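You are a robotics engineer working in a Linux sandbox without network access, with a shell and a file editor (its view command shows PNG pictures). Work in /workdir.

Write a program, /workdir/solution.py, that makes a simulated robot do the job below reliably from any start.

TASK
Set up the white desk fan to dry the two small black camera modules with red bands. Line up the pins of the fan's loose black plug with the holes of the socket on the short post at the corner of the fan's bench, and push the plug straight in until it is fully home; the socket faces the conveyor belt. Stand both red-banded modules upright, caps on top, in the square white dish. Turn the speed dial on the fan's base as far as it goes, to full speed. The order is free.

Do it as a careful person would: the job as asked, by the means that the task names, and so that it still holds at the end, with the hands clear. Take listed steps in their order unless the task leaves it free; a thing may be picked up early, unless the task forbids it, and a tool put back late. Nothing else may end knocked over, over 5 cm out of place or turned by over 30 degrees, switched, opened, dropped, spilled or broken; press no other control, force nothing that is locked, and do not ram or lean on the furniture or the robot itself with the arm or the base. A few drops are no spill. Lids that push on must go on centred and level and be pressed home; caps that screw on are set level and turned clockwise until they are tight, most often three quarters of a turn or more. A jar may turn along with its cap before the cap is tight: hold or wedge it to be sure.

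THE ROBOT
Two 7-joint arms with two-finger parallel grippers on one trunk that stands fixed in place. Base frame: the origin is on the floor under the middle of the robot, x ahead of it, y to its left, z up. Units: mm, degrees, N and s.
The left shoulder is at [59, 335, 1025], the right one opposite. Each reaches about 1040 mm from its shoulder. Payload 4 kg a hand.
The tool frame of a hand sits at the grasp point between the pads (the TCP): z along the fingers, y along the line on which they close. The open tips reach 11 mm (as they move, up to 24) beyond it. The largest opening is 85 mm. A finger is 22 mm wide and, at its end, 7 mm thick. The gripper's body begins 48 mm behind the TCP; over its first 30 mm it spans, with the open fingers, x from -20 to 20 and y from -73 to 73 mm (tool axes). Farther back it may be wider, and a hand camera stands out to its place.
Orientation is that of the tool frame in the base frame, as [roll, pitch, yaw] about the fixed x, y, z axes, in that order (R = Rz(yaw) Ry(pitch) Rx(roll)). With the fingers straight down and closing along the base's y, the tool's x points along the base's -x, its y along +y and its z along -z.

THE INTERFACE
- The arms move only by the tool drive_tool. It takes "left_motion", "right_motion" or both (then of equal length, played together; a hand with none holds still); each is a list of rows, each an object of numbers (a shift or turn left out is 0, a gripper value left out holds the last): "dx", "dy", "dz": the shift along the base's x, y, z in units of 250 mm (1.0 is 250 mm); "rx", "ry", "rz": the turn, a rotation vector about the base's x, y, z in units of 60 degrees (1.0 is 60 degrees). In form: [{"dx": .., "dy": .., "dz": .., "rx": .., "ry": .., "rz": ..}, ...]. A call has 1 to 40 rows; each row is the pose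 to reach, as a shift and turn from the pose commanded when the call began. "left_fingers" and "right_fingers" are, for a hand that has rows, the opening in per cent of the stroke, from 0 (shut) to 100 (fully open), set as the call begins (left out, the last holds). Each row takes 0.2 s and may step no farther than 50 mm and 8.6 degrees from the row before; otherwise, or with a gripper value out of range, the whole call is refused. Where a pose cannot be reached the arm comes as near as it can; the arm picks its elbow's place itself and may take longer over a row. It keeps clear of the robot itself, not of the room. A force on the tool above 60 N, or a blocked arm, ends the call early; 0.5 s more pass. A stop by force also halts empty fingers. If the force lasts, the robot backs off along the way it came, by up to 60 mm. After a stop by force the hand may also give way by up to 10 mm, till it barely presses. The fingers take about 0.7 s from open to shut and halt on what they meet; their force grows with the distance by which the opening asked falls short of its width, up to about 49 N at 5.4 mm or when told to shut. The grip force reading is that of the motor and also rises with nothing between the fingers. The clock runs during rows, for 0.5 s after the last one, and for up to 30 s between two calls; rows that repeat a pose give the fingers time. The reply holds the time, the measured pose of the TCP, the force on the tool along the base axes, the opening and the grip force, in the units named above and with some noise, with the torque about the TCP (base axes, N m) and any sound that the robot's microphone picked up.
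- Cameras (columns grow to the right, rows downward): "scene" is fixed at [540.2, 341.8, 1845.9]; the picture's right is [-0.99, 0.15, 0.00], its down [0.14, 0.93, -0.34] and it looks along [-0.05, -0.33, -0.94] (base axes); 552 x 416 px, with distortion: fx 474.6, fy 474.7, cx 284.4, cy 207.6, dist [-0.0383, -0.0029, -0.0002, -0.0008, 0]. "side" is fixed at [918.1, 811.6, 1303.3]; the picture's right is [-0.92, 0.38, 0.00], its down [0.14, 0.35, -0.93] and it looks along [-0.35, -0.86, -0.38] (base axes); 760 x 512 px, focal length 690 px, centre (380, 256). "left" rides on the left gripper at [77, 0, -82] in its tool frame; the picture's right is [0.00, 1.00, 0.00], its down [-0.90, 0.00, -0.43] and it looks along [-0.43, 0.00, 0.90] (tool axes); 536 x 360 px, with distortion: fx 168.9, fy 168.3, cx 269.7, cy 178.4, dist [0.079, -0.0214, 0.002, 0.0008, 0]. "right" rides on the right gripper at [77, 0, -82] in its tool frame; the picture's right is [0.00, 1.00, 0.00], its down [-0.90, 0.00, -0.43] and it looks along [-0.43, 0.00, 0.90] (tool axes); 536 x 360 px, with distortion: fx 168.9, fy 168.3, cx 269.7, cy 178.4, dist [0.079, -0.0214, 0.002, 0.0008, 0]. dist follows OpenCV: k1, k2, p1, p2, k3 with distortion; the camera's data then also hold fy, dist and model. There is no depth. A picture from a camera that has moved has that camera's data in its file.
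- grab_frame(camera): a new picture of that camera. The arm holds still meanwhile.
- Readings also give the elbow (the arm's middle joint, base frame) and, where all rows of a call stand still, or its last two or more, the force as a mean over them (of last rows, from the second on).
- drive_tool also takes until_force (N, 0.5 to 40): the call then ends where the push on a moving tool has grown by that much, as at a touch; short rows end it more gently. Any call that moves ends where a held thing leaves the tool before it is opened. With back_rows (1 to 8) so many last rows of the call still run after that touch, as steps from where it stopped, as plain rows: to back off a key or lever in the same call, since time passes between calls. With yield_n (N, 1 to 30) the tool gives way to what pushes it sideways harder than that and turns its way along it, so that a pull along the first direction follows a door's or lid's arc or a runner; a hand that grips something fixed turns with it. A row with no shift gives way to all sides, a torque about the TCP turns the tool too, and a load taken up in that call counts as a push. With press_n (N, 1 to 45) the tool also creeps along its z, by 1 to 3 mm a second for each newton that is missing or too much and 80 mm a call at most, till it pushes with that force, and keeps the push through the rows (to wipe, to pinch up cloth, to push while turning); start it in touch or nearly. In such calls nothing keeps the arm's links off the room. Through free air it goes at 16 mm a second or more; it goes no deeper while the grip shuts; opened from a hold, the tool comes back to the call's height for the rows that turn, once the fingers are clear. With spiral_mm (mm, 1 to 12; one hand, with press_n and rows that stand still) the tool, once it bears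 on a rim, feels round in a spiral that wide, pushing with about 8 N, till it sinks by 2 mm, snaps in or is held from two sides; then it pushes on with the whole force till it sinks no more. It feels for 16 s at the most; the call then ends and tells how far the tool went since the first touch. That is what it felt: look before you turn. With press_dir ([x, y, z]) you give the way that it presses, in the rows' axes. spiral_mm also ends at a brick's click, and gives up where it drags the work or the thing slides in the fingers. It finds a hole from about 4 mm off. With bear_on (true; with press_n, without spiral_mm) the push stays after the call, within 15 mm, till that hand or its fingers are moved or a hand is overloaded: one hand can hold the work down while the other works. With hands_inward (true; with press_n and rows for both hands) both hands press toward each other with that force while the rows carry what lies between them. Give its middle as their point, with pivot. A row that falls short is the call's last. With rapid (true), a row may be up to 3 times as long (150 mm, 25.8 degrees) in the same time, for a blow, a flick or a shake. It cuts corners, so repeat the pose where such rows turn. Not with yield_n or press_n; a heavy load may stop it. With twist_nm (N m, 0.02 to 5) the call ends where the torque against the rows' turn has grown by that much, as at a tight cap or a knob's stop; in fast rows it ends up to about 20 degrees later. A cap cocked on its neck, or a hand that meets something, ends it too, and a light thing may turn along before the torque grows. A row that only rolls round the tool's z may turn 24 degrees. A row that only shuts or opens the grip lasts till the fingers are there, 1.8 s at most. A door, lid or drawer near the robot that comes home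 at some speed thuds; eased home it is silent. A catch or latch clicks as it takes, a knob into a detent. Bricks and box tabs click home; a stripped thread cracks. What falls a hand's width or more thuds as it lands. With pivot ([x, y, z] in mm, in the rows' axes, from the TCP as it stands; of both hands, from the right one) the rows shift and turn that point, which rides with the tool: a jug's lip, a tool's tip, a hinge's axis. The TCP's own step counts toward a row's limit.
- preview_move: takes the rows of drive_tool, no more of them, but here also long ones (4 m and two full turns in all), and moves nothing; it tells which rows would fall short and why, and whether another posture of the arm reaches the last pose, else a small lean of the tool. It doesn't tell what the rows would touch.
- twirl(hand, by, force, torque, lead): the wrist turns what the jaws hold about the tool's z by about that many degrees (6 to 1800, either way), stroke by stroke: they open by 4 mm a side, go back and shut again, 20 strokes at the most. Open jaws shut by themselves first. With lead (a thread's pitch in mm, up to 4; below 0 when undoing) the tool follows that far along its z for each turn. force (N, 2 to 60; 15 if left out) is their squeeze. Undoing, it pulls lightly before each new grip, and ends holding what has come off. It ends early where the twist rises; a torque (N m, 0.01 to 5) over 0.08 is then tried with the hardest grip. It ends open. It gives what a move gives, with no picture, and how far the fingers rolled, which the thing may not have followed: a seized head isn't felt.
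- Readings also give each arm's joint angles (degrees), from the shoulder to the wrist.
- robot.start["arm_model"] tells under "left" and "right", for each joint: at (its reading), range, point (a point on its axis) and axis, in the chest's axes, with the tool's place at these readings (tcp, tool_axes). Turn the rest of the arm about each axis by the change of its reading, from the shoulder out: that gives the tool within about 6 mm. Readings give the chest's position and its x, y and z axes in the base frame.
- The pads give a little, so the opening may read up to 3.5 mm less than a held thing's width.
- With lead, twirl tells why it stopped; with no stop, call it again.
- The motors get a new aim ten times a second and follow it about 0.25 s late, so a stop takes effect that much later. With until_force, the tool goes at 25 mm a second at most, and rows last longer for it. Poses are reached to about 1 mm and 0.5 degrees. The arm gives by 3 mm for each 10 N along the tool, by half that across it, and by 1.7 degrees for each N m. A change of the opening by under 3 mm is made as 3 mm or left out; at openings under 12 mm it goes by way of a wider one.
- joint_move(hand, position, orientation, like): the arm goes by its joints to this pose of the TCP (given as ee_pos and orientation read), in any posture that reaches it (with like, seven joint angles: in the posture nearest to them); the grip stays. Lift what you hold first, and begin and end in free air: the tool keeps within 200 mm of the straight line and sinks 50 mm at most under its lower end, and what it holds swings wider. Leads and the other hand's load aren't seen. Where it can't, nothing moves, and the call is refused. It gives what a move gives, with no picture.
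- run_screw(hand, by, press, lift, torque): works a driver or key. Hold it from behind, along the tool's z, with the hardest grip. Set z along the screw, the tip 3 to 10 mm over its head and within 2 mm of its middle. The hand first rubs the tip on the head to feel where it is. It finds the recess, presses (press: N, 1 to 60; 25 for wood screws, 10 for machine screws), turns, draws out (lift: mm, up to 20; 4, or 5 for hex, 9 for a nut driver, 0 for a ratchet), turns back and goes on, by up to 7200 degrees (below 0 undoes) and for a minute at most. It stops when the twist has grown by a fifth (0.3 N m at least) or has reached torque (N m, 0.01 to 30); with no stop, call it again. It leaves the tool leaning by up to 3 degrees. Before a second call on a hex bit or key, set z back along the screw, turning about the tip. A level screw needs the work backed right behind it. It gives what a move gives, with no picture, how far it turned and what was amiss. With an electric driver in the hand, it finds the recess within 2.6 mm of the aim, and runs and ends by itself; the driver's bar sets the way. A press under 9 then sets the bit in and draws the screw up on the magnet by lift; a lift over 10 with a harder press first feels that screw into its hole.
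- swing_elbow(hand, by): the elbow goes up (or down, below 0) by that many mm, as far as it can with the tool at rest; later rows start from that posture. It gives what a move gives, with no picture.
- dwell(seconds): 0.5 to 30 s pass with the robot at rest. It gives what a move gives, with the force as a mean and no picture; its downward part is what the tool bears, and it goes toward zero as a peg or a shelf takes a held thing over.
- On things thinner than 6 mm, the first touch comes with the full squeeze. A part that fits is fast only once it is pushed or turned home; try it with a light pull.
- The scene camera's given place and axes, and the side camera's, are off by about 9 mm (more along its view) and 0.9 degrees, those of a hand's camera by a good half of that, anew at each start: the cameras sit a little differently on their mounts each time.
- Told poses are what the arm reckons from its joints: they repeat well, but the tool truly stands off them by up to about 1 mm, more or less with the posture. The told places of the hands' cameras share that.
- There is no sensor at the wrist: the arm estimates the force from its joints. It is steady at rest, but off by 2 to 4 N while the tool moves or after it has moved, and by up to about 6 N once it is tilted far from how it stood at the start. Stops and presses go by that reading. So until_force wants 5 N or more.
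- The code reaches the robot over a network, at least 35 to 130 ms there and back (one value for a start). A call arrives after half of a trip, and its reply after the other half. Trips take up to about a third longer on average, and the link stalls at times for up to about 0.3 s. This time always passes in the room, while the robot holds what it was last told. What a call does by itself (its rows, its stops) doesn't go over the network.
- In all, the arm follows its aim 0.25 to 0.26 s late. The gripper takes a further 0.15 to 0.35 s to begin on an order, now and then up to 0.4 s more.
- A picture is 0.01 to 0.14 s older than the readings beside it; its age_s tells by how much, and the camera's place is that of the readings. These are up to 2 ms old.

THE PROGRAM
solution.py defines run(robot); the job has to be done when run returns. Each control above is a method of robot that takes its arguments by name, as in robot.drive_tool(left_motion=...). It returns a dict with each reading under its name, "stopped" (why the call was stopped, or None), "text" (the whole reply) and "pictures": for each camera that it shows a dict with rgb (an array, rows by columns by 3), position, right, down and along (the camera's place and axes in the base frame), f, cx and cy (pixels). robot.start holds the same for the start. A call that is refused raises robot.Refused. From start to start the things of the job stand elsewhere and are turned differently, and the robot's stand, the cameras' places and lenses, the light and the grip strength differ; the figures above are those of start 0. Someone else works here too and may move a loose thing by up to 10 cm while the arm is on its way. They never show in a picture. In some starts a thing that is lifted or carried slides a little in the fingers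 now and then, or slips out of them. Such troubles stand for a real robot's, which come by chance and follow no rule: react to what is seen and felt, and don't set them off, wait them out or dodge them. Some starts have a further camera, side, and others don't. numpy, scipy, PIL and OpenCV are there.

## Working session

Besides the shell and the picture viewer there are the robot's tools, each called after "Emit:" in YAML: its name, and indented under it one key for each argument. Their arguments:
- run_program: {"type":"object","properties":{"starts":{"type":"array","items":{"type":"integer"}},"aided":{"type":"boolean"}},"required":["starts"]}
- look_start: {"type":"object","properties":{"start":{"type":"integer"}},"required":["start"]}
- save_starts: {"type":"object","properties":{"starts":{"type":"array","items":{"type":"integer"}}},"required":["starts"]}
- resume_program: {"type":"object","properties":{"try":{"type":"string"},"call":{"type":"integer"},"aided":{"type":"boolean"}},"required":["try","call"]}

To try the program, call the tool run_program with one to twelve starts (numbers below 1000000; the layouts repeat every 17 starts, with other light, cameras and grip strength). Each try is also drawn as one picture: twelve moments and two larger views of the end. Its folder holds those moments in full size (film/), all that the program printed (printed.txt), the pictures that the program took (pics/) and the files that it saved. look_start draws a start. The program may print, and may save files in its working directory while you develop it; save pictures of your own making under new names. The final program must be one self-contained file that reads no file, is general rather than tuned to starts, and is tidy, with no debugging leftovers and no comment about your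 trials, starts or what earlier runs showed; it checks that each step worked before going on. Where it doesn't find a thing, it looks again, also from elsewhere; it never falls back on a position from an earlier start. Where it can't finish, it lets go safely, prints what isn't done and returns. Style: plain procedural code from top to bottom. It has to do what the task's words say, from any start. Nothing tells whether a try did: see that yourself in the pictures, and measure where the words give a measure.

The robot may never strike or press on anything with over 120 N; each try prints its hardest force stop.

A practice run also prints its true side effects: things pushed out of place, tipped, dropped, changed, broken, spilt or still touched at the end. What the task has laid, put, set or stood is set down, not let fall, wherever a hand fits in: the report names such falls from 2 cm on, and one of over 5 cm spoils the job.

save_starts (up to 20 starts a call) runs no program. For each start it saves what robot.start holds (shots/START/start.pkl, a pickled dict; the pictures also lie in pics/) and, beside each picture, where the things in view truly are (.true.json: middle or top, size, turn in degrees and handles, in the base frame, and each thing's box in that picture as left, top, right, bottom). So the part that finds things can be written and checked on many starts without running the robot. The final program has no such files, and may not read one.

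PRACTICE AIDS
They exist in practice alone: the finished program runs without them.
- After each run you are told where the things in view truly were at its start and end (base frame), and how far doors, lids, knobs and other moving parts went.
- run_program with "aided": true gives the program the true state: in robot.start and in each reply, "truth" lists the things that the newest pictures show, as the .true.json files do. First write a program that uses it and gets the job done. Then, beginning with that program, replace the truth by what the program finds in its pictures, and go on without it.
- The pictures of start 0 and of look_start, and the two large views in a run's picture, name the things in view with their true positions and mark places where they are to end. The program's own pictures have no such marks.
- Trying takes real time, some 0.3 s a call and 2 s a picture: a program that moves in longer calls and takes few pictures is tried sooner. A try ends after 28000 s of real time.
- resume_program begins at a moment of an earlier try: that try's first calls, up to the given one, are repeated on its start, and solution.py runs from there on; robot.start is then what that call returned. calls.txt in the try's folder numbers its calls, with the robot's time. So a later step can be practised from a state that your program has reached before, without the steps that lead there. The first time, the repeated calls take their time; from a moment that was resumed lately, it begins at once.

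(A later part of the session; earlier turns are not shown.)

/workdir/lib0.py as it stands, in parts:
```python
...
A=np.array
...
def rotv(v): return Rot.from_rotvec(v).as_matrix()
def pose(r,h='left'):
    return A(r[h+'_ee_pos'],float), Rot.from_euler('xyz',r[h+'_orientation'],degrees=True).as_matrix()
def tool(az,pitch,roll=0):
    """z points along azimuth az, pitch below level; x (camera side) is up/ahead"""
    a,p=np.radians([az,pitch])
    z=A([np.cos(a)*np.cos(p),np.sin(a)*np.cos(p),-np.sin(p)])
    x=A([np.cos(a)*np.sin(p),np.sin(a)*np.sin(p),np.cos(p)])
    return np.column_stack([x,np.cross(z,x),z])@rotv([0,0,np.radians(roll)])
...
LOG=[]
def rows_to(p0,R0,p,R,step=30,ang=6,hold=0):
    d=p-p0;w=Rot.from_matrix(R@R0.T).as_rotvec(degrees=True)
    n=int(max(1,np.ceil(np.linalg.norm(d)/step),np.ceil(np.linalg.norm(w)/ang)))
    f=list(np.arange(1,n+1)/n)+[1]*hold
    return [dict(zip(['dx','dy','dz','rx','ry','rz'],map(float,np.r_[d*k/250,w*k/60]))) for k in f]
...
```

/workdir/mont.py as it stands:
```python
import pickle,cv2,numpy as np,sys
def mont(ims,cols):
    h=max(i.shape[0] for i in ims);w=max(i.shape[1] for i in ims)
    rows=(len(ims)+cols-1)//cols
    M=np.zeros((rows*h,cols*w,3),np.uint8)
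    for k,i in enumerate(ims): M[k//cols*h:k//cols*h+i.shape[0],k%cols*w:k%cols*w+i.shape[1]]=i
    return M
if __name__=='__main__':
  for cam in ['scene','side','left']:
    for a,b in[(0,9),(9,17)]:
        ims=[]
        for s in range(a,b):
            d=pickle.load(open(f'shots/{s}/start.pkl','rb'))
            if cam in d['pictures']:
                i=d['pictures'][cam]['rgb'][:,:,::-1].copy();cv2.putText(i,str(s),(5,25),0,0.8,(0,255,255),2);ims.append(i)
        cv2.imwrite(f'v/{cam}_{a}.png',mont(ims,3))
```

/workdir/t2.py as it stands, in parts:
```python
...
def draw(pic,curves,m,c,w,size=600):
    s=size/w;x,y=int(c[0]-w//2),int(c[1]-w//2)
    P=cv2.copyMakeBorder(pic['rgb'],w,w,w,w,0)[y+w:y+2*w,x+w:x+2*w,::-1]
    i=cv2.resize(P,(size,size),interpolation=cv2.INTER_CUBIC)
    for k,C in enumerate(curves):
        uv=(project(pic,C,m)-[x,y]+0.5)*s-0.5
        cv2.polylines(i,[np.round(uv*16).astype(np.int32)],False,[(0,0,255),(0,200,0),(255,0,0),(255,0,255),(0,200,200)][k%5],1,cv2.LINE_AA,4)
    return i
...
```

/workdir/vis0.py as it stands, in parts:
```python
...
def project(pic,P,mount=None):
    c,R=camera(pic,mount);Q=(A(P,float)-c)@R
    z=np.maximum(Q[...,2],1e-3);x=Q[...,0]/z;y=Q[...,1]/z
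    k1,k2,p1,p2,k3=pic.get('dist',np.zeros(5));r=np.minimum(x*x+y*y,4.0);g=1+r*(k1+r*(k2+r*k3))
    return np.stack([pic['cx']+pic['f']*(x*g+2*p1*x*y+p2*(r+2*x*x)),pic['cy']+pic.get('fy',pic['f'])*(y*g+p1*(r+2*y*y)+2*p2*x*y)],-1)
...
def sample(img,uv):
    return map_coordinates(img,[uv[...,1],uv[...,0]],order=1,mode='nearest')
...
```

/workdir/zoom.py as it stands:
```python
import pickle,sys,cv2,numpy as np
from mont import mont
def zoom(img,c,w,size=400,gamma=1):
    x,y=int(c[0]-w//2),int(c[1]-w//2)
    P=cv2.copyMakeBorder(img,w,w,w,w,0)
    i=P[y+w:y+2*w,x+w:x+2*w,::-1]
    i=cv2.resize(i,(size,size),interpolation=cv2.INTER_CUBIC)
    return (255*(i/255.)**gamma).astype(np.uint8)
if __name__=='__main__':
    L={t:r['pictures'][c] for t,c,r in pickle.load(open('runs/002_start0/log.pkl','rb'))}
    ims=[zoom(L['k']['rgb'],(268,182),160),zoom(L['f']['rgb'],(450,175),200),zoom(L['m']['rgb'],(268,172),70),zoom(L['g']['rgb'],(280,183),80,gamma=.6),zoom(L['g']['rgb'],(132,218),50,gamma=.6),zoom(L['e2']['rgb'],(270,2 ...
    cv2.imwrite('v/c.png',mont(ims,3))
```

Emit:
run_program:
  starts: [0]

```text
start 0: the program ran to its end; ended at 53 s after 38 calls; force stops 0; side effects: none; picture: runs/003_start0/film.png
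truly, at the start (base frame, mm): desk fan plug middle [523.0, 122.0, 780.0], turned -83.0 degrees; socket middle [387.0, 34.0, 845.0], turned 135.0 degrees; red-banded reject module middle [672.0, 177.0, 770.0], turned 135.0 degrees; weighing dish top [857.0, 65.0, 763.0], turned 74.0 degrees; red-banded reject module middle [580.0, 226.0, 770.0], turned 135.0 degrees; desk fan speed dial middle [705.0, -98.0, 807.0], turned to 0.0 degrees (shut 0.0, open 120.0); desk fan vanes middle [678.0, -108.0, 1025.0], turned to -0.0 degrees (shut 0.0, open 180.0); round cap middle [580.0, 226.0, 777.0], turned 135.0 degrees; desk fan middle [639.0, -122.0, 959.0], turned 110.0 degrees; desk fan cord middle [507.0, 46.0, 774.0]; round cap middle [672.0, 177.0, 777.0], turned 135.0 degrees
truly, at the end (base frame, mm): desk fan plug middle [523.0, 122.0, 780.0], turned -83.0 degrees; socket middle [387.0, 34.0, 845.0], turned 135.0 degrees; red-banded reject module middle [672.0, 177.0, 770.0], turned 135.0 degrees; weighing dish top [857.0, 65.0, 763.0], turned 74.0 degrees; red-banded reject module middle [580.0, 226.0, 770.0], turned 135.0 degrees; desk fan speed dial middle [705.0, -98.0, 807.0], turned to 0.0 degrees (shut 0.0, open 120.0); round cap middle [580.0, 226.0, 777.0], turned 135.0 degrees; round cap middle [672.0, 177.0, 777.0], turned 135.0 degrees; desk fan cord middle [507.0, 46.0, 774.0]; desk fan vanes middle [678.0, -108.0, 1025.0], turned to -0.0 degrees (shut 0.0, open 180.0); weighing dish middle [857.0, 65.0, 780.0], turned 74.0 degrees; desk fan middle [639.0, -122.0, 959.0], turned 110.0 degrees; belt speed dial middle [915.0, 663.0, 840.0], turned to 0.0 degrees (shut 0.0, open 180.0)
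truly, parts that move: desk fan speed dial turns from 0 (shut) to 120 (open) degrees: 0 at the start, 0 to 0 on the way, 0 at the end; desk fan vanes turns from 0 (shut) to 180 (open) degrees: -0 at the start, -0 to -0 on the way, -0 at the end; belt speed dial turns from 0 (shut) to 180 (open) degrees: 0 at the start, 0 to 0 on the way, 0 at the end
, 0.9]
left_moment: [0.02, 0.35, 0.07]
 t 41.2 [619.9, 330.1, 783.5] [180.0, 0.0, -22.7] F [1.4, -0.3, 0.5] M [0.03, 0.36, 0.07] w 35.1 0.8 q [0.6, 49.7, 1.4, 80.9, -1.4, 49.4, 23.9] el [380.9, 332.0, 1297.0] stop None []
 t 42.6 [620.6, 330.0, 795.0] [180.0, 0.0, -23.2] F [0.0, -1.1, -1.4] M [0.18, 0.04, -0.03] w 35.1 0.0 q [0.6, 48.7, 1.3, 80.4, -1.2, 50.9, 24.2] el [376.0, 332.0, 1303.1] stop None []
 t 44.0 [620.0, 330.0, 794.8] [180.0, 0.0, -23.2] F [0.2, -1.2, -1.7] M [0.18, 0.1, -0.03] w 24.4 0.1 q [0.6, 48.6, 1.3, 80.6, -1.2, 50.8, 24.2] el [376.0, 332.0, 1303.1] stop None []
 t 45.5 [619.8, 330.1, 784.3] [-180.0, 0.0, -23.3] F [0.3, -0.6, 0.2] M [-0.01, 0.17, 0.08] w 24.4 0.0 q [0.5, 49.6, 1.2, 80.8, -1.2, 49.6, 24.2] el [380.0, 332.0, 1297.8] stop stopped in row 1 (left hand): the force on the tool changed by as much as was asked; the commanded pose now lies on the row's line, as far along as the tool got []
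time: 45.5
left_ee_pos: [619.8, 330.1, 784.3]
left_orientation: [-180.0, 0.0, -23.3]
left_wrist_force: [0.3, -0.6, 0.2]
left_moment: [-0.01, 0.17, 0.0
 t 46.5 [620.1, 330.1, 784.3] [-180.0, 0.0, -23.2] F [0.9, -0.7, -0.6] M [-0.01, 0.15, 0.07] w 24.4 0.0 q [0.5, 49.6, 1.2, 80.8, -1.2, 49.5, 24.2] el [380.0, 332.0, 1297.8] stop None []
 t 47.9 [619.8, 329.9, 794.3] [180.0, 0.0, -22.7] F [1.0, -0.6, -2.1] M [0.14, 0.23, -0.06] w 24.4 0.0 q [0.6, 48.6, 1.3, 80.6, -1.2, 50.7, 23.8] el [375.9, 331.9, 1303.0] stop None []
 t 49.3 [619.6, 330.0, 795.4] [180.0, 0.0, -22.8] F [0.9, -0.4, -2.0] M [0.13, 0.2, -0.05] w 0.0 36.5 q [0.6, 48.6, 1.3, 80.6, -1.2, 50.9, 23.8] el [375.9, 331.9, 1303.0] stop None []
 t 50.8 [619.9, 329.9, 784.1] [180.0, 0.0, -23.3] F [-0.1, -0.6, 0.2] M [0.23, 0.12, 0.02] w 0.0 36.3 q [0.5, 49.6, 1.1, 80.9, -1.1, 49.5, 24.2] el [380.0, 333.1, 1297.9] stop stopped in row 2 (left hand): the force on the tool changed by as much as was asked; the commanded pose now lies on the row's line, as far along as the tool got []
time: 50.8
left_ee_pos: [619.9, 329.9, 784.1]
left_orientation: [180.0, 0.0, -23.3]
left_wrist_force: [-0.1, -0.6, 0.2]
left_moment: [0.23, 0.12, 0.02
 t 51.9 [620.0, 330.0, 784.2] [-179.9, -0.1, -23.3] F [0.1, -0.6, -0.4] M [0.24, 0.12, 0.03] w 0.0 36.1 q [0.5, 49.5, 1.1, 80.9, -1.1, 49.5, 24.2] el [380.0, 333.1, 1297.9] stop None []
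 t 53.2 [620.2, 330.3, 794.9] [179.7, 0.1, -22.9] F [0.2, 0.7, -1.0] M [0.06, -0.02, -0.01] w 0.0 36.3 q [0.2, 48.8, 1.0, 80.1, -1.3, 51.3, 24.2] el [377.0, 333.9, 1301.9] stop None []
```

```bash
cd /workdir; grep -E "^ t|^\[" runs/003_start0/printed.txt | cut -c1-125 | sed -n '7,30p'; cat > t3.py <<'E'
from t2 import *
LL=pickle.load(open('runs/003_start0/log.pkl','rb'))
ims=[]
for t,c,r in LL:
    if t not in 'bcd':continue
    p,R=pose(r['rd']);pic=r['pictures'][c]
    a=R[:,0] if t in 'bc' else R[:,1]
    if t=='c':continue
    cur=[A([p+a*x+R[:,2]*z for x in(-100,100)]) for z in range(-350,50,50)]+[A([p+a*x+R[:,2]*z for z in(-350,25)]) for x in range(-100,101,50)]
    ims.append(draw(pic,cur,None,project(pic,p-R[:,2]*120),440,800))
cv2.imwrite('v/c.png',mont(ims,2))
E
python3 t3.py
```

```text
[ 690.1  308.8 1081.8]
 t 18.5 [720.2, 379.6, 1000.3] [-179.9, 0.2, -113.0] F [0.7, -0.6, -2.6] M [0.19, 0.17, -0.01] w 30.3 0.2 q [-7.0, 57.3, -14.
[ 690.1  308.8 1081.8]
 t 19.7 [720.2, 379.6, 1000.3] [-179.9, 0.2, -113.0] F [0.8, -0.7, -2.6] M [0.19, 0.17, -0.02] w 30.3 0.1 q [-7.0, 57.3, -14.
[ 690.1  308.8 1081.8]
 t 20.9 [720.2, 379.6, 1000.3] [-179.9, 0.2, -113.0] F [0.8, -0.6, -2.6] M [0.19, 0.17, -0.02] w 30.3 0.0 q [-7.0, 57.3, -14.
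[ 690.1  308.8 1081.8]
 t 25.4 [620.1, 330.3, 899.7] [-179.9, 0.0, -23.2] F [1.3, -0.1, -0.7] M [0.12, 0.21, 0.1] w 30.3 0.0 q [0.9, 40.9, 2.0, 74.3
 t 27.4 [620.4, 329.9, 795.0] [180.0, 0.0, -23.2] F [1.0, 0.2, -0.8] M [0.0, 0.17, 0.03] w 85.1 0.0 q [0.7, 48.6, 1.5, 80.4, 
 t 29.3 [620.7, 330.6, 773.0] [-179.8, -0.1, -22.7] F [0.6, -0.6, 0.6] M [0.09, 0.22, 0.01] w 85.1 0.3 q [0.8, 50.6, 1.7, 81.
 t 30.4 [620.7, 330.6, 773.1] [-179.9, -0.1, -22.7] F [1.4, 0.1, -0.3] M [0.07, 0.23, -0.01] w 85.1 0.1 q [0.7, 50.6, 1.6, 81
 t 31.8 [619.6, 329.5, 794.5] [-179.9, -0.1, -22.7] F [2.0, -0.2, -2.5] M [0.08, 0.34, 0.05] w 85.1 0.0 q [0.8, 48.6, 1.6, 80
 t 33.2 [619.8, 330.6, 794.3] [-179.9, 0.0, -23.2] F [1.9, -0.8, -2.6] M [0.24, 0.32, 0.07] w 51.1 0.2 q [0.6, 48.6, 1.4, 80.
 t 34.8 [620.4, 330.6, 781.0] [-180.0, 0.0, -23.2] F [1.6, 0.2, 0.1] M [0.09, 0.35, 0.07] w 51.1 0.4 q [0.6, 49.9, 1.3, 80.8,
 t 35.9 [620.6, 330.5, 781.0] [-180.0, 0.0, -23.2] F [1.8, -0.1, -0.4] M [0.11, 0.34, 0.07] w 51.1 0.1 q [0.6, 49.9, 1.3, 80.
 t 37.3 [619.6, 329.6, 794.4] [-179.9, 0.0, -23.2] F [1.5, 0.9, -1.4] M [0.09, 0.1, 0.08] w 51.1 0.0 q [0.7, 48.6, 1.3, 80.6,
 t 38.6 [619.9, 329.7, 795.3] [-179.9, 0.0, -22.7] F [1.4, 0.6, -1.4] M [0.08, 0.25, 0.04] w 35.1 0.0 q [0.7, 48.5, 1.5, 80.6
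 t 40.1 [619.8, 330.0, 783.5] [180.0, 0.0, -22.7] F [1.5, -0.4, 0.9] M [0.02, 0.35, 0.07] w 35.1 0.3 q [0.6, 49.7, 1.4, 80.9,
 t 41.2 [619.9, 330.1, 783.5] [180.0, 0.0, -22.7] F [1.4, -0.3, 0.5] M [0.03, 0.36, 0.07] w 35.1 0.8 q [0.6, 49.7, 1.4, 80.9,
 t 42.6 [620.6, 330.0, 795.0] [180.0, 0.0, -23.2] F [0.0, -1.1, -1.4] M [0.18, 0.04, -0.03] w 35.1 0.0 q [0.6, 48.7, 1.3, 80.
 t 44.0 [620.0, 330.0, 794.8] [180.0, 0.0, -23.2] F [0.2, -1.2, -1.7] M [0.18, 0.1, -0.03] w 24.4 0.1 q [0.6, 48.6, 1.3, 80.6
 t 45.5 [619.8, 330.1, 784.3] [-180.0, 0.0, -23.3] F [0.3, -0.6, 0.2] M [-0.01, 0.17, 0.08] w 24.4 0.0 q [0.5, 49.6, 1.2, 80.
 t 46.5 [620.1, 330.1, 784.3] [-180.0, 0.0, -23.2] F [0.9, -0.7, -0.6] M [-0.01, 0.15, 0.07] w 24.4 0.0 q [0.5, 49.6, 1.2, 80
 t 47.9 [619.8, 329.9, 794.3] [180.0, 0.0, -22.7] F [1.0, -0.6, -2.1] M [0.14, 0.23, -0.06] w 24.4 0.0 q [0.6, 48.6, 1.3, 80.
```

View /workdir/v/c.png

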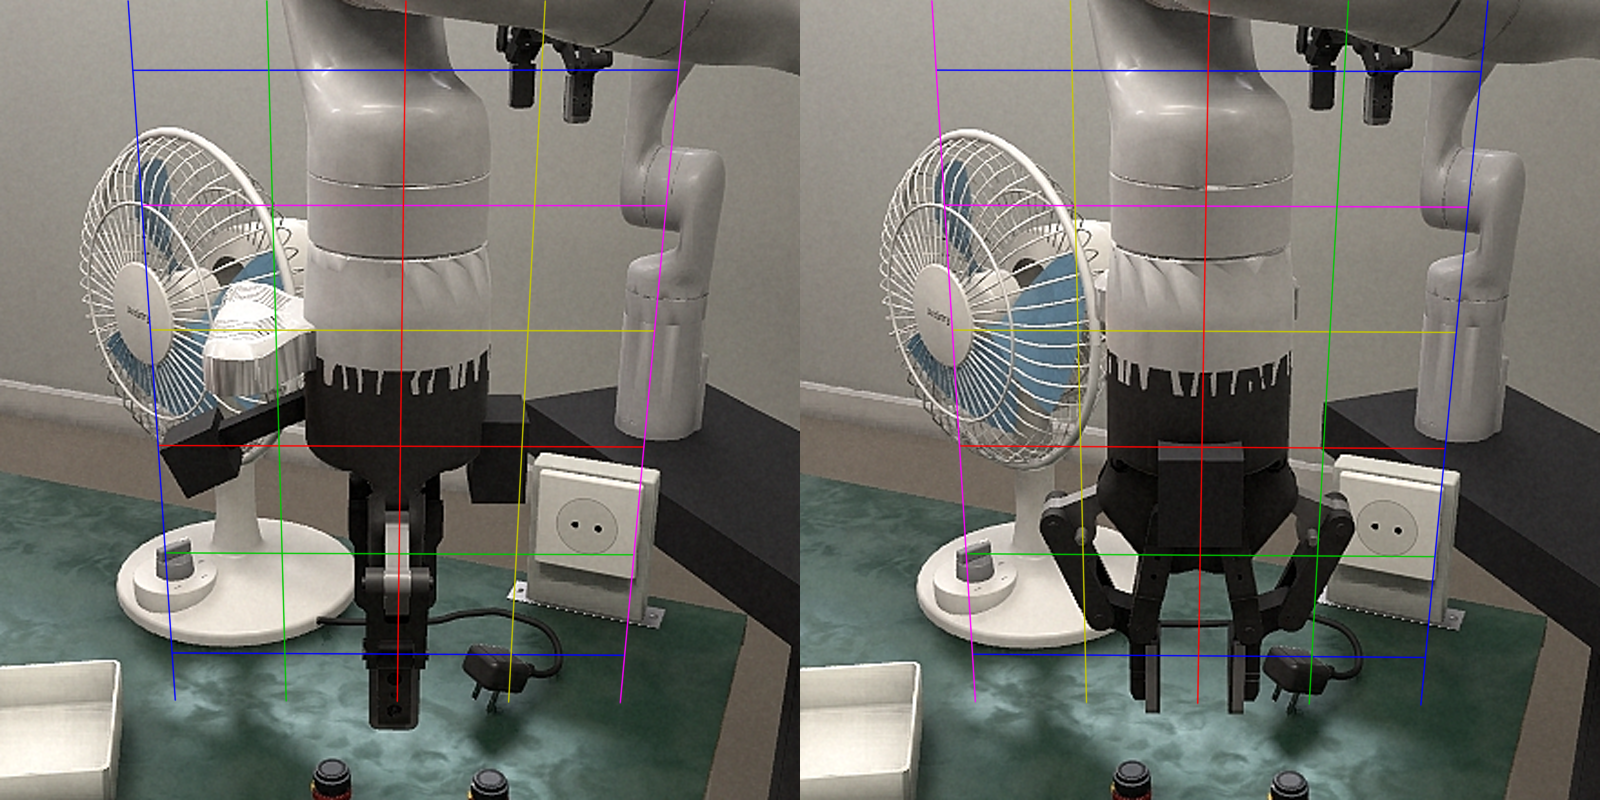

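```bash
cd /workdir; cat > exp.py <<'E'
S={}
def init(robot):
    S['r']=robot.start;S['robot']=robot
def go(p,R,h='left',fingers=None,step=30,ang=6,hold=0,tag='',**k):
    p0,R0=pose(S['r'],h)
    if fingers is not None:k[h+'_fingers']=fingers
    S['r']=r=S['robot'].drive_tool(**{h+'_motion':rows_to(p0,R0,A(p,float),R,step,ang,hold)},**k); brief(r,h,tag); return r
def brief(r,h='left',tag=''):
    extra=[l for l in r['text'].split('\n') if not l.startswith(('time','left_','right_','chest','left joints','right joints','stopped in'))]
    print(tag,r['time'],r[h+'_ee_pos'],'F',r[h+'_wrist_force'],'M',r[h+'_moment'],'w',r[h+'_width'],r[h+'_gripper_force'],'q',[int(round(x)) for x in r[h+'_joint angles']],(r['stopped'] or '')[:90],*extra)
def snap(tag,cam='left'):
    r=S['robot'].grab_frame(camera=cam); r['rd']=S['r']; LOG.append((tag,cam,r)); return r
def dwell(t=0.5,tag=''):
    S['r']=r=S['robot'].dwell(seconds=t);brief(r,'left',tag);return r
def truth(r,name):
    T=r['truth'];T=T if isinstance(T,list) else T['things']
    return [t for t in T if t['name']==name]
def look(target,az,pitch,dist,roll=0,**k):
    R=tool(az,pitch,roll)
    return go(A(target,float)-R[:,2]*dist,R,**k)
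E
cat lib0.py exp.py > solution.py; cat >> solution.py <<'E'
def run(robot):
    init(robot)
    plug=A([523,122,790.]);mod=A([580,226,771.]);dial=A([704.6,-97.8,812]);dish=A([857,65,780.])
    go([500,200,1000],tool(225,90))
    for i,(az,p,d) in enumerate([(225,60,60),(270,45,50),(320,45,50),(367,45,50),(367,90,40),(367,115,50)]):
        look(plug,az,p,d,tag='plug');snap('p%d'%i)
    go([560,180,950],tool(340,70))
    look(dish,345,55,120);snap('d0')
    look(dish,325,45,110);snap('d1')
    look(dial,290,25,150,roll=-45);snap('k0')
    look(dial,285,10,60,roll=-45);snap('k1');snap('k1s','side')
    look(dial,300,10,70,roll=-45);snap('k2')
    look(dial,290,25,170,roll=-45)
    go([600,200,950],tool(340,60))
    # module by its cap
    look(mod,340,45,60,fingers=60);snap('m0')
    R=tool(340,45);g=A([580,226,783.])
    go(g-R[:,2]*18+[0,0,25],R);snap('m1')
    go(g-R[:,2]*18,R,until_force=8);snap('m2');snap('m2s','side')
    go(g-R[:,2]*18,R,fingers=23,hold=5,tag='shut');snap('m3')
    go(g-R[:,2]*18+[0,0,15],R,step=5,tag='lift');r=snap('m4');r=snap('m4s','side');print(truth(r,'round cap'),truth(r,'red-banded reject module'))
    go(g-R[:,2]*18+[0,0,-3],R,until_force=5,tag='down')
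    go(g-R[:,2]*18,R,fingers=50,hold=4,tag='open')
    look(mod,340,45,80);snap('m5')
    pickle.dump(LOG,open('log.pkl','wb'))
E
```

```text
(no output)
```

Emit:
run_program:
  starts: [0]
  aided: true

```text
start 0: the program ran to its end; ended at 44 s after 43 calls; force stops 0; side effects: none; picture: runs/004_start0/film.png
truly, at the start (base frame, mm): desk fan plug middle [523.0, 122.0, 780.0], turned -83.0 degrees; socket middle [387.0, 34.0, 845.0], turned 135.0 degrees; red-banded reject module middle [672.0, 177.0, 770.0], turned 135.0 degrees; weighing dish top [857.0, 65.0, 763.0], turned 74.0 degrees; red-banded reject module middle [580.0, 226.0, 770.0], turned 135.0 degrees; desk fan speed dial middle [705.0, -98.0, 807.0], turned to 0.0 degrees (shut 0.0, open 120.0); desk fan vanes middle [678.0, -108.0, 1025.0], turned to -0.0 degrees (shut 0.0, open 180.0); round cap middle [580.0, 226.0, 777.0], turned 135.0 degrees; desk fan middle [639.0, -122.0, 959.0], turned 110.0 degrees; desk fan cord middle [507.0, 46.0, 774.0]; round cap middle [672.0, 177.0, 777.0], turned 135.0 degrees
truly, at the end (base frame, mm): desk fan plug middle [523.0, 122.0, 780.0], turned -83.0 degrees; socket middle [387.0, 34.0, 845.0], turned 135.0 degrees; red-banded reject module middle [672.0, 177.0, 770.0], turned 135.0 degrees; weighing dish top [857.0, 65.0, 763.0], turned 74.0 degrees; red-banded reject module middle [580.0, 226.0, 770.0], turned 134.0 degrees; desk fan speed dial middle [705.0, -98.0, 807.0], turned to 0.0 degrees (shut 0.0, open 120.0); round cap middle [580.0, 226.0, 777.0], turned 134.0 degrees; round cap middle [672.0, 177.0, 777.0], turned 135.0 degrees; desk fan cord middle [507.0, 46.0, 774.0]; desk fan vanes middle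 [678.0, -108.0, 1025.0], turned to -0.0 degrees (shut 0.0, open 180.0); weighing dish middle [857.0, 65.0, 780.0], turned 74.0 degrees; desk fan middle [639.0, -122.0, 959.0], turned 110.0 degrees
truly, parts that move: desk fan speed dial turns from 0 (shut) to 120 (open) degrees: 0 at the start, 0 to 0 on the way, 0 at the end; desk fan vanes turns from 0 (shut) to 180 (open) degrees: -0 at the start, -0 to -0 on the way, -0 at the end
 109.7, 858.7] F [0.9, -0.9, -1.1] M [-0.01, 0.05, -0.04] w 85.1 0.0 q [-22, 86, -91, 79, -74, -50, 151] 
 23.9 [657.8, 30.7, 875.4] F [1.1, -0.1, -1.5] M [-0.2, 0.01, -0.26] w 85.1 0.0 q [-31, 104, -103, 93, -93, -40, 153] 
 25.6 [682.1, -24.2, 833.1] F [-0.3, -0.2, -0.5] M [-0.17, 0.07, 0.04] w 85.1 0.0 q [-19, 126, -126, 82, -88, -48, 175]  left hand out of reach, approached as far as the arm can: row 4 (row 4: joint 2, 7 at its end (1 is at the shoulder); short by 22.0 mm and 4.0 degrees)
 27.3 [669.8, -37.6, 824.8] F [0.5, -1.8, -1.5] M [-0.27, -0.05, -0.04] w 85.1 0.0 q [-25, 126, -106, 96, -54, -26, 135] 
 28.8 [651.3, 46.6, 883.1] F [0.8, -0.1, -1.3] M [-0.24, -0.06, -0.25] w 85.1 0.1 q [-34, 102, -101, 95, -95, -39, 152] 
 31.2 [600.7, 200.7, 950.8] F [1.8, -2.0, -2.7] M [0.11, 0.01, 0.09] w 85.1 0.0 q [-35, 62, -96, 105, -93, -70, 124] 
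 33.0 [540.0, 240.4, 813.0] F [0.4, -1.7, -1.0] M [0.05, -0.05, 0.18] w 51.1 0.0 q [-43, 82, -81, 138, -42, -70, 92] 
 34.1 [568.7, 229.9, 821.3] F [0.0, -1.8, -3.1] M [-0.01, -0.22, 0.01] w 51.1 0.1 q [-42, 80, -82, 132, -46, -67, 96] 
 35.8 [567.7, 230.4, 795.5] F [0.7, -2.0, -0.2] M [0.11, 0.1, 0.19] w 51.1 0.0 q [-42, 84, -79, 133, -40, -68, 95] 
shut 38.3 [567.7, 230.9, 795.6] F [0.1, -1.2, -0.1] M [0.05, -0.01, 0.16] w 25.9 47.6 q [-41, 84, -79, 133, -40, -69, 94] 
lift 39.8 [568.4, 229.6, 810.9] F [1.5, -2.2, -2.8] M [-0.02, -0.08, 0.04] w 25.9 47.2 q [-42, 82, -81, 132, -44, -67, 95] 
[{'name': 'round cap', 'centre': [580.0, 225.0, 792.0], 'size': [24.0, 24.0, 11.0], 'yaw': 135.0, 'tilt': 0, 'foot_top_z': [786.0, 798.0]}, {'name': 'round cap', 'centre': [672.0, 177.0, 777.0], 'size': [24.0, 24.0, 11.0], 'yaw': 135.0, 'tilt': 0, 'foot_top_z': [771.0, 782.0]}] [{'name': 'red-banded reject module', 'centre': [672.0, 177.0, 770.0], 'size': [25.0, 25.0, 20.0], 'yaw': 135.0, 'tilt': 0, 'foot_top_z': [760.0, 780.0]}, {'name': 'red-banded reject module', 'centre': [580.0, 225.0, 785.0], 'size': [25.0, 25.0, 20.0], 'yaw': 135.0, 'tilt': 0, 'foot_top_z': [775.0, 796.0]}]
down 41.6 [567.2, 230.9, 795.3] F [0.2, -1.4, 0.1] M [-0.01, 0.04, -0.05] w 25.9 47.5 q [-42, 84, -78, 133, -40, -67, 94] stopped in row 1 (left hand): the force on the tool changed by as much as was asked; the c
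open 43.2 [569.0, 230.3, 795.6] F [-0.1, -2.2, -0.5] M [0.07, -0.06, 0.08] w 42.5 0.0 q [-41, 83, -78, 132, -41, -67, 94] 
 44.2 [526.3, 245.5, 828.2] F [0.9, -1.5, -1.8] M [0.0, -0.13, 0.02] w 42.5 0.0 q [-44, 79, -83, 140, -45, -70, 91]
```

```bash
cd /workdir; head -14 runs/004_start0/printed.txt | cut -c1-150; cat > t4.py <<'E'
from vis0 import *
from zoom import zoom
from mont import mont
LL=pickle.load(open('runs/004_start0/log.pkl','rb'))
L={t:r['pictures'][c] for t,c,r in LL}
M=A([-0.45,0.69,5.8,-0.45,0.52,-0.56])
ims=[zoom(L['p%d'%i]['rgb'],project(L['p%d'%i],[523,122,783],M),90,300,0.6) for i in range(6)]
ims+=[zoom(L[t]['rgb'],project(L[t],[704.6,-97.8,810],M),70,300) for t in('k0','k1','k2')]
ims+=[zoom(L[t]['rgb'],project(L[t],[580,226,771],M),90,300,0.7) for t in('m0','m2','m3')]
cv2.imwrite('v/c.png',mont(ims,6))
E
python3 t4.py
```

```text
 2.2 [500.0, 199.9, 999.9] F [0.5, 0.0, -1.1] M [-0.03, 0.15, 0.05] w 85.1 0.1 q [0, 25, -25, 86, 11, 72, 108] 
plug 4.1 [544.2, 143.1, 841.4] F [0.0, 1.2, -0.8] M [-0.06, 0.2, 0.09] w 85.1 0.1 q [-7, 57, -30, 70, -1, 74, 121] 
plug 6.4 [522.7, 157.3, 826.3] F [0.1, -0.1, -2.0] M [-0.11, 0.07, -0.06] w 85.1 0.1 q [-29, 53, -37, 102, -27, 38, 116] 
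plug 9.0 [496.2, 144.7, 824.9] F [0.7, -1.4, -2.2] M [-0.03, -0.11, -0.06] w 85.1 0.1 q [-35, 67, -70, 138, -37, -48, 87] 
plug 11.3 [487.3, 118.4, 825.4] F [-0.1, -1.5, -1.6] M [0.07, -0.25, 0.04] w 85.1 0.1 q [4, 70, -72, 130, -66, -99, 38] 
plug 13.6 [523.9, 121.3, 830.6] F [0.5, -0.4, -1.3] M [0.19, 0.08, -0.03] w 85.1 0.1 q [-12, 75, -89, 89, -105, -89, 96] 
plug 15.4 [543.0, 124.1, 834.1] F [0.1, 1.0, -0.7] M [-0.06, 0.21, 0.2] w 85.1 0.0 q [-5, 82, -89, 55, -119, -107, 119] 
 17.9 [560.8, 180.6, 951.2] F [0.0, -0.1, -2.5] M [-0.07, -0.03, -0.12] w 85.1 0.1 q [-28, 65, -101, 101, -100, -84, 124] 
 20.3 [790.2, 82.6, 877.4] F [-0.2, -1.0, -1.3] M [-0.09, 0.02, 0.02] w 85.1 0.0 q [-8, 78, -87, 69, -76, -68, 129] 
 21.8 [793.5, 109.7, 858.7] F [0.9, -0.9, -1.1] M [-0.01, 0.05, -0.04] w 85.1 0.0 q [-22, 86, -91, 79, -74, -50, 151] 
 23.9 [657.8, 30.7, 875.4] F [1.1, -0.1, -1.5] M [-0.2, 0.01, -0.26] w 85.1 0.0 q [-31, 104, -103, 93, -93, -40, 153] 
 25.6 [682.1, -24.2, 833.1] F [-0.3, -0.2, -0.5] M [-0.17, 0.07, 0.04] w 85.1 0.0 q [-19, 126, -126, 82, -88, -48, 175]  left hand out of reach, appro
 27.3 [669.8, -37.6, 824.8] F [0.5, -1.8, -1.5] M [-0.27, -0.05, -0.04] w 85.1 0.0 q [-25, 126, -106, 96, -54, -26, 135] 
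 28.8 [651.3, 46.6, 883.1] F [0.8, -0.1, -1.3] M [-0.24, -0.06, -0.25] w 85.1 0.1 q [-34, 102, -101, 95, -95, -39, 152] 
```

View /workdir/v/c.png

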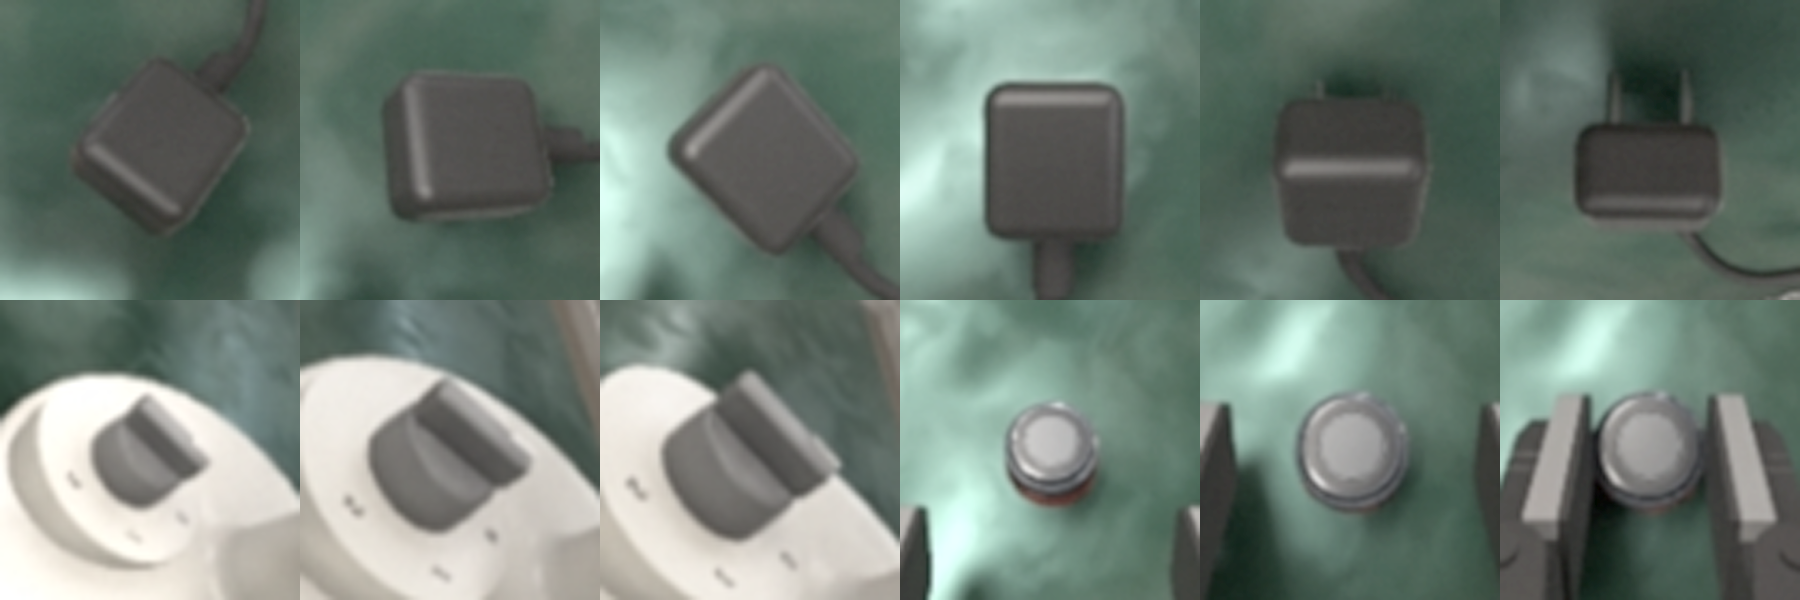

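```bash
cd /workdir; cat > t5.py <<'E'
from vis0 import *
from mont import mont
def balance(pic):
    I=pic['rgb'].astype(np.float32).reshape(-1,3);mx=I.max(1);mn=I.min(1)
    ok=(mx<245)&(mn>0.75*mx)&(I[:,0]>0.88*I[:,1]);v=I[ok];v=v[v[:,1]>np.percentile(v[:,1],85)]
    return np.median(v/v[:,1:2],0)
ims=[]
LL=pickle.load(open('runs/004_start0/log.pkl','rb'))
L={t:r['pictures'][c] for t,c,r in LL}
P=[L['p1'],L['d0'],L['k1']]
for s in range(17):
    p=pickle.load(open(f'shots/{s}/start.pkl','rb'))['pictures']['left']
    T={t['name']:t for t in json.load(open(f'shots/{s}/pics/000_left.true.json'))['things']} if (json:=__import__('json')) else 0
    so=A(T['socket']['centre']);I=cv2.GaussianBlur(p['rgb'].astype(np.float32),(0,0),1)
    g=lambda P:np.round([sample(I[...,c],project(p,A([P])))[0] for c in range(3)]).astype(int)
    print(s,balance(p).round(2),'base',g(so+[200,-130,-65]),'bench',g(so+[130,-60,-85]),'plug',g(T['desk fan plug']['centre']) if 'desk fan plug' in T else '')
    if s in(2,7,8):P.append(p)
for p in P:
    I=p['rgb']/balance(p);d=I[...,1]-I[...,0]
    ims.append(cv2.applyColorMap(np.clip((d+10)*3.5,0,255).astype(np.uint8),cv2.COLORMAP_TURBO))
cv2.imwrite('v/c.png',mont(ims,3))
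E
python3 t5.py
```

```text
0 [1.03 1.   0.94] base [240 234 223] bench [49 78 62] plug [62 61 58]
1 [1.01 1.   0.93] base [223 221 206] bench [47 75 58] plug [114 112 106]
2 [1.01 1.   0.94] base [181 181 172] bench [36 61 48] plug [71 71 68]
3 [1.01 1.   0.92] base [254 254 251] bench [57 94 75] plug [68 70 67]
4 [0.98 1.   0.96] base [182 186 180] bench [36 62 49] plug [49 51 50]
5 [1.05 1.   0.9 ] base [213 202 183] bench [50 72 54] plug [84 80 74]
6 [1.03 1.   0.94] base [210 206 196] bench [47 74 59] plug [108 105 102]
7 [1.07 1.   0.95] base [241 229 224] bench [52 80 66] plug [71 68 67]
8 [0.95 1.   1.01] base [178 187 191] bench [35 63 54] plug [ 89  95 102]
9 [1.02 1.   0.97] base [221 217 212] bench [45 72 59] plug [71 70 69]
10 [1.04 1.   0.92] base [201 193 178] bench [44 68 52] plug [50 49 46]
11 [1.02 1.   0.91] base [233 227 210] bench [48 75 57] plug [121 119 112]
12 [0.98 1.   0.97] base [189 191 186] bench [32 58 47] plug [87 88 87]
13 [1.06 1.   0.95] base [253 243 234] bench [53 83 66] plug [120 114 112]
14 [1.04 1.   0.98] base [199 194 192] bench [43 65 55] plug [59 59 59]
15 [0.96 1.   0.98] base [180 187 185] bench [38 64 52] plug [67 70 71]
16 [0.99 1.   0.97] base [209 214 211] bench [43 73 61] plug [75 77 79]
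```

View /workdir/v/c.png

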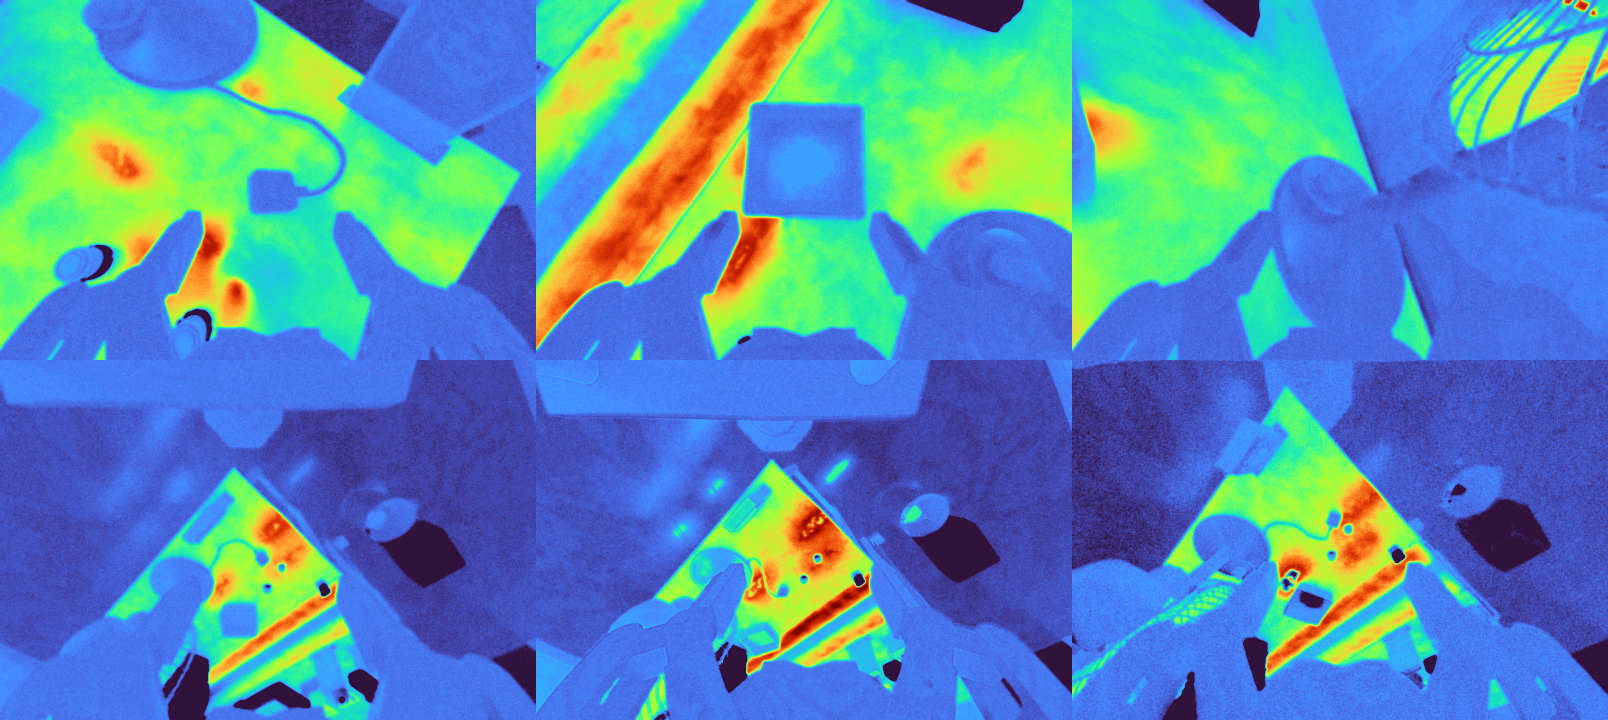

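```bash
cd /workdir; cat > vis1.py <<'E'
from vis0 import *
from mont import mont
np.set_printoptions(precision=2,suppress=True,linewidth=170)
def maps(pic,gain):
    raw=pic['rgb'].astype(np.float32);I=(raw/gain).astype(np.float32)
    d=cv2.GaussianBlur(I[...,1]-I[...,0],(0,0),0.5)
    b=np.maximum(cv2.dilate(cv2.GaussianBlur(d,(0,0),1),np.ones((7,7))),14)
    return I,np.clip(1.5-2*d/b,0,1)
def cover(polys,G,soft):
    sd=np.full(len(G),-1e3)
    for uv in polys:
        h=cv2.convexHull(uv.astype(np.float32),returnPoints=False)[:,0];v=uv[h];e=np.roll(v,-1,0)-v
        n=np.c_[-e[:,1],e[:,0]]/np.maximum(np.hypot(*e.T),1e-9)[:,None]
        sd=np.maximum(sd,(G@n.T-(v*n).sum(1)).min(1))
    return np.clip(0.5+sd/soft,0,1)
def disc(r,z,n=24):
    t=np.arange(n)*2*np.pi/n;return np.c_[r*np.cos(t),r*np.sin(t),np.full(n,z)]
SPH=A([[np.cos(e)*np.cos(a),np.cos(e)*np.sin(a),np.sin(e)] for e in np.radians([0,22.5,45,67.5,90]) for a in np.radians([0,30,60,90])])
def rbox(h,r):
    return np.vstack([(A(h)-r+r*SPH)*[i,j,k] for i in(-1,1) for j in(-1,1) for k in(-1,1)])
def fit(shape,x0,views,M,pad=8,extra=None,softs=(5,1.5)):
    x=A(x0,float)
    for soft in softs:
        D=[]
        for pic,mask in views:
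            uv=project(pic,np.vstack(shape(x)),M);lo=np.maximum(uv.min(0)-pad,0).astype(int);hi=np.minimum(uv.max(0)+pad,mask.shape[::-1]).astype(int)
            m=cv2.GaussianBlur(mask.astype(np.float32),(0,0),soft/4) if soft>2 else mask
            yy,xx=np.mgrid[lo[1]:hi[1],lo[0]:hi[0]];D.append((pic,np.c_[xx.ravel(),yy.ravel()],m[yy,xx].ravel()))
        f=lambda x:np.concatenate([cover([project(p,P,M) for P in shape(x)],G,soft)-m for p,G,m in D]+([extra(x)] if extra else []))
        s=least_squares(lambda d:f(x+d),np.zeros(len(x)),jac=lambda d:np.column_stack([(f(x+d+0.05*e)-f(x+d-0.05*e))/0.1 for e in np.eye(len(x))]),max_nfev=40,xtol=1e-4,ftol=1e-5);x=x+s.x
    return x,s.cost
def overlay(pic,parts,M,w=90,size=300,gamma=0.6):
    c=project(pic,np.vstack(parts).mean(0),M);x,y=int(c[0]-w//2),int(c[1]-w//2);s=size/w
    P=cv2.copyMakeBorder(pic['rgb'],w*2,w*2,w*2,w*2,0)[y+2*w:y+3*w,x+2*w:x+3*w,::-1]
    i=(255*(cv2.resize(P,(size,size),interpolation=cv2.INTER_CUBIC)/255.)**gamma).astype(np.uint8)
    for C in parts:
        uv=(project(pic,C,M)-[x,y]+0.5)*s-0.5
        cv2.polylines(i,[np.round(cv2.convexHull(uv.astype(np.float32))*16).astype(np.int32)],True,(0,0,255),1,cv2.LINE_AA,4)
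    return i
E
cat > t6.py <<'E'
from vis1 import *
L={t:r['pictures'][c] for t,c,r in pickle.load(open('runs/004_start0/log.pkl','rb'))}
L.update({t:r['pictures'][c] for t,c,r in pickle.load(open('runs/002_start0/log.pkl','rb'))})
M=A([-0.45,0.69,5.8,-0.45,0.52,-0.56]);gain=A([1.03,1,.94])
def plug(x):
    R=Rot.from_euler('ZXY',x[3:6],degrees=True).as_matrix();w,l,h,r,pl,py,br,bl,bz=x[6:]
    pin=np.vstack([disc(2,0,8),disc(2,-h-pl+1,8),[[0,0,-h-pl]]])
    boss=np.vstack([disc(br,0,12),disc(br,-l-bl,12)])[:,[0,2,1]]+[0,0,bz]
    return [P@R.T+x[:3] for P in[rbox([w,l,h],r),pin+[9.5,py,0],pin+[-9.5,py,0],boss]]
V=[(L[t],maps(L[t],gain)[1]) for t in ['p0','p1','p2','p3','p4','p5','g','h']]
x,c=fit(plug,[519,122,789,-83,24,0,18,20,12,4,19,0,5,12,0],V,M,extra=lambda x:[(x[13]-12)*3]);print('plug',x,c)
ims=[overlay(p,plug(x),M) for p,m in V[:6]]
def mod(x):
    r1,h1,r2,h2,r3,h3=x[2:];return [np.vstack([disc(r,a),disc(r,b)])+[x[0],x[1],760] for r,a,b in[(r1,0,h1),(r2,0,h2),(r3,0,h3)]]
V=[(L[t],maps(L[t],gain)[1]) for t in ['p1','g','f','e','i','m0']]
for m in([672,177],[580,226]):
  W=[v for v in V if (lambda u:15<u[0]<520 and 15<u[1]<240 or 230<u[0]<310 and 15<u[1]<305)(project(v[0],m+[770],M))]
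  x,c=fit(mod,m+[12.5,7,12,19,9,22],W,M,extra=lambda x:(x[2:]-[12.5,7,12,19,9,22])*0.5);print('mod',x,c,len(W))
  ims+=[overlay(p,mod(x),M,50) for p,m in W[:2]]
def dial(x):
    R=rotv([0,0,np.radians(x[2])]);r1,r2,h,bl,bw,bh,z0=x[3:]
    return [P@R.T+[x[0],x[1],0] for P in [np.vstack([disc(r1,z0),disc(r2,h)]),rbox([bl,bw,8],1)+[0,0,bh-8]]]
V=[]
for t in['k0','k1','k2','m','l']:
    I,a=maps(L[t],gain);g=I[...,1];w=cv2.dilate(cv2.GaussianBlur(g,(0,0),1),np.ones((15,15)))
    V.append((L[t],a*np.clip((0.8-g/w)/0.25+0.5,0,1)))
x,c=fit(dial,[704.6,-97.8,20,15.5,15,812,16,3.5,823,796],V,M);print('dial',x,c)
ims+=[overlay(p,dial(x),M,70,gamma=1) for p,m in V[1:4]]
def dish(x):
    R=rotv([0,0,np.radians(x[2])]);w,w0,h,r=x[3:]
    q=lambda w,z:np.vstack([(A([w-r,w-r,0])+disc(r,z,24)[:7])*[i,j,1] for i in(-1,1) for j in(-1,1)])
    return [np.vstack([q(w0,760),q(w,h)])@R.T+[x[0],x[1],0]]
V=[(L[t],maps(L[t],gain)[1]) for t in ['d0','d1','l']]
x,c=fit(dish,[857,65,74,60,60,795,5],V,M);print('dish',x,c)
ims+=[overlay(p,dish(x),M,160,gamma=1) for p,m in V]
def base(x): return [np.vstack([disc(x[2],760+x[4],48),disc(x[2],760+x[3],48)])+[x[0],x[1],0]]
V=[(L[t],maps(L[t],gain)[1]*(L[t]['rgb'][...,1]>120)) for t in ['d','l','i','p1']]
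x,c=fit(base,[639,-122,108,12,2],V,M,extra=lambda x:[(x[4]-2)*10]);print('base',x,c)
ims+=[overlay(p,base(x),M,200,gamma=1) for p,m in V[:2]]
cv2.imwrite('v/c.png',mont(ims,6))
E
time python3 t6.py
```

```text
plug [519.65 121.7  788.55 -82.72  23.7    0.35  18.08  20.35  12.29   7.21  18.65  -1.79   5.57  13.37   3.42] 381.2133243808121
mod [673.03 176.46  14.25   5.49  12.05  18.14   9.9   22.05] 54.14947244160395 4
mod [580.9  225.81  14.47   4.71  11.69  19.39   9.    22.  ] 47.69100974689263 3
dial [705.45 -98.46  19.62  16.1   15.16 813.33  15.19   3.97 820.48 796.28] 191.63928523075054
dish [857.1   65.72  74.21  64.04  64.15 800.94   6.94] 2393.261578809322
base [ 646.81 -123.42  105.76   11.65    2.12] 2915.0566820949275
real	0m31.225s
user	0m48.929s
sys	0m0.853s
```

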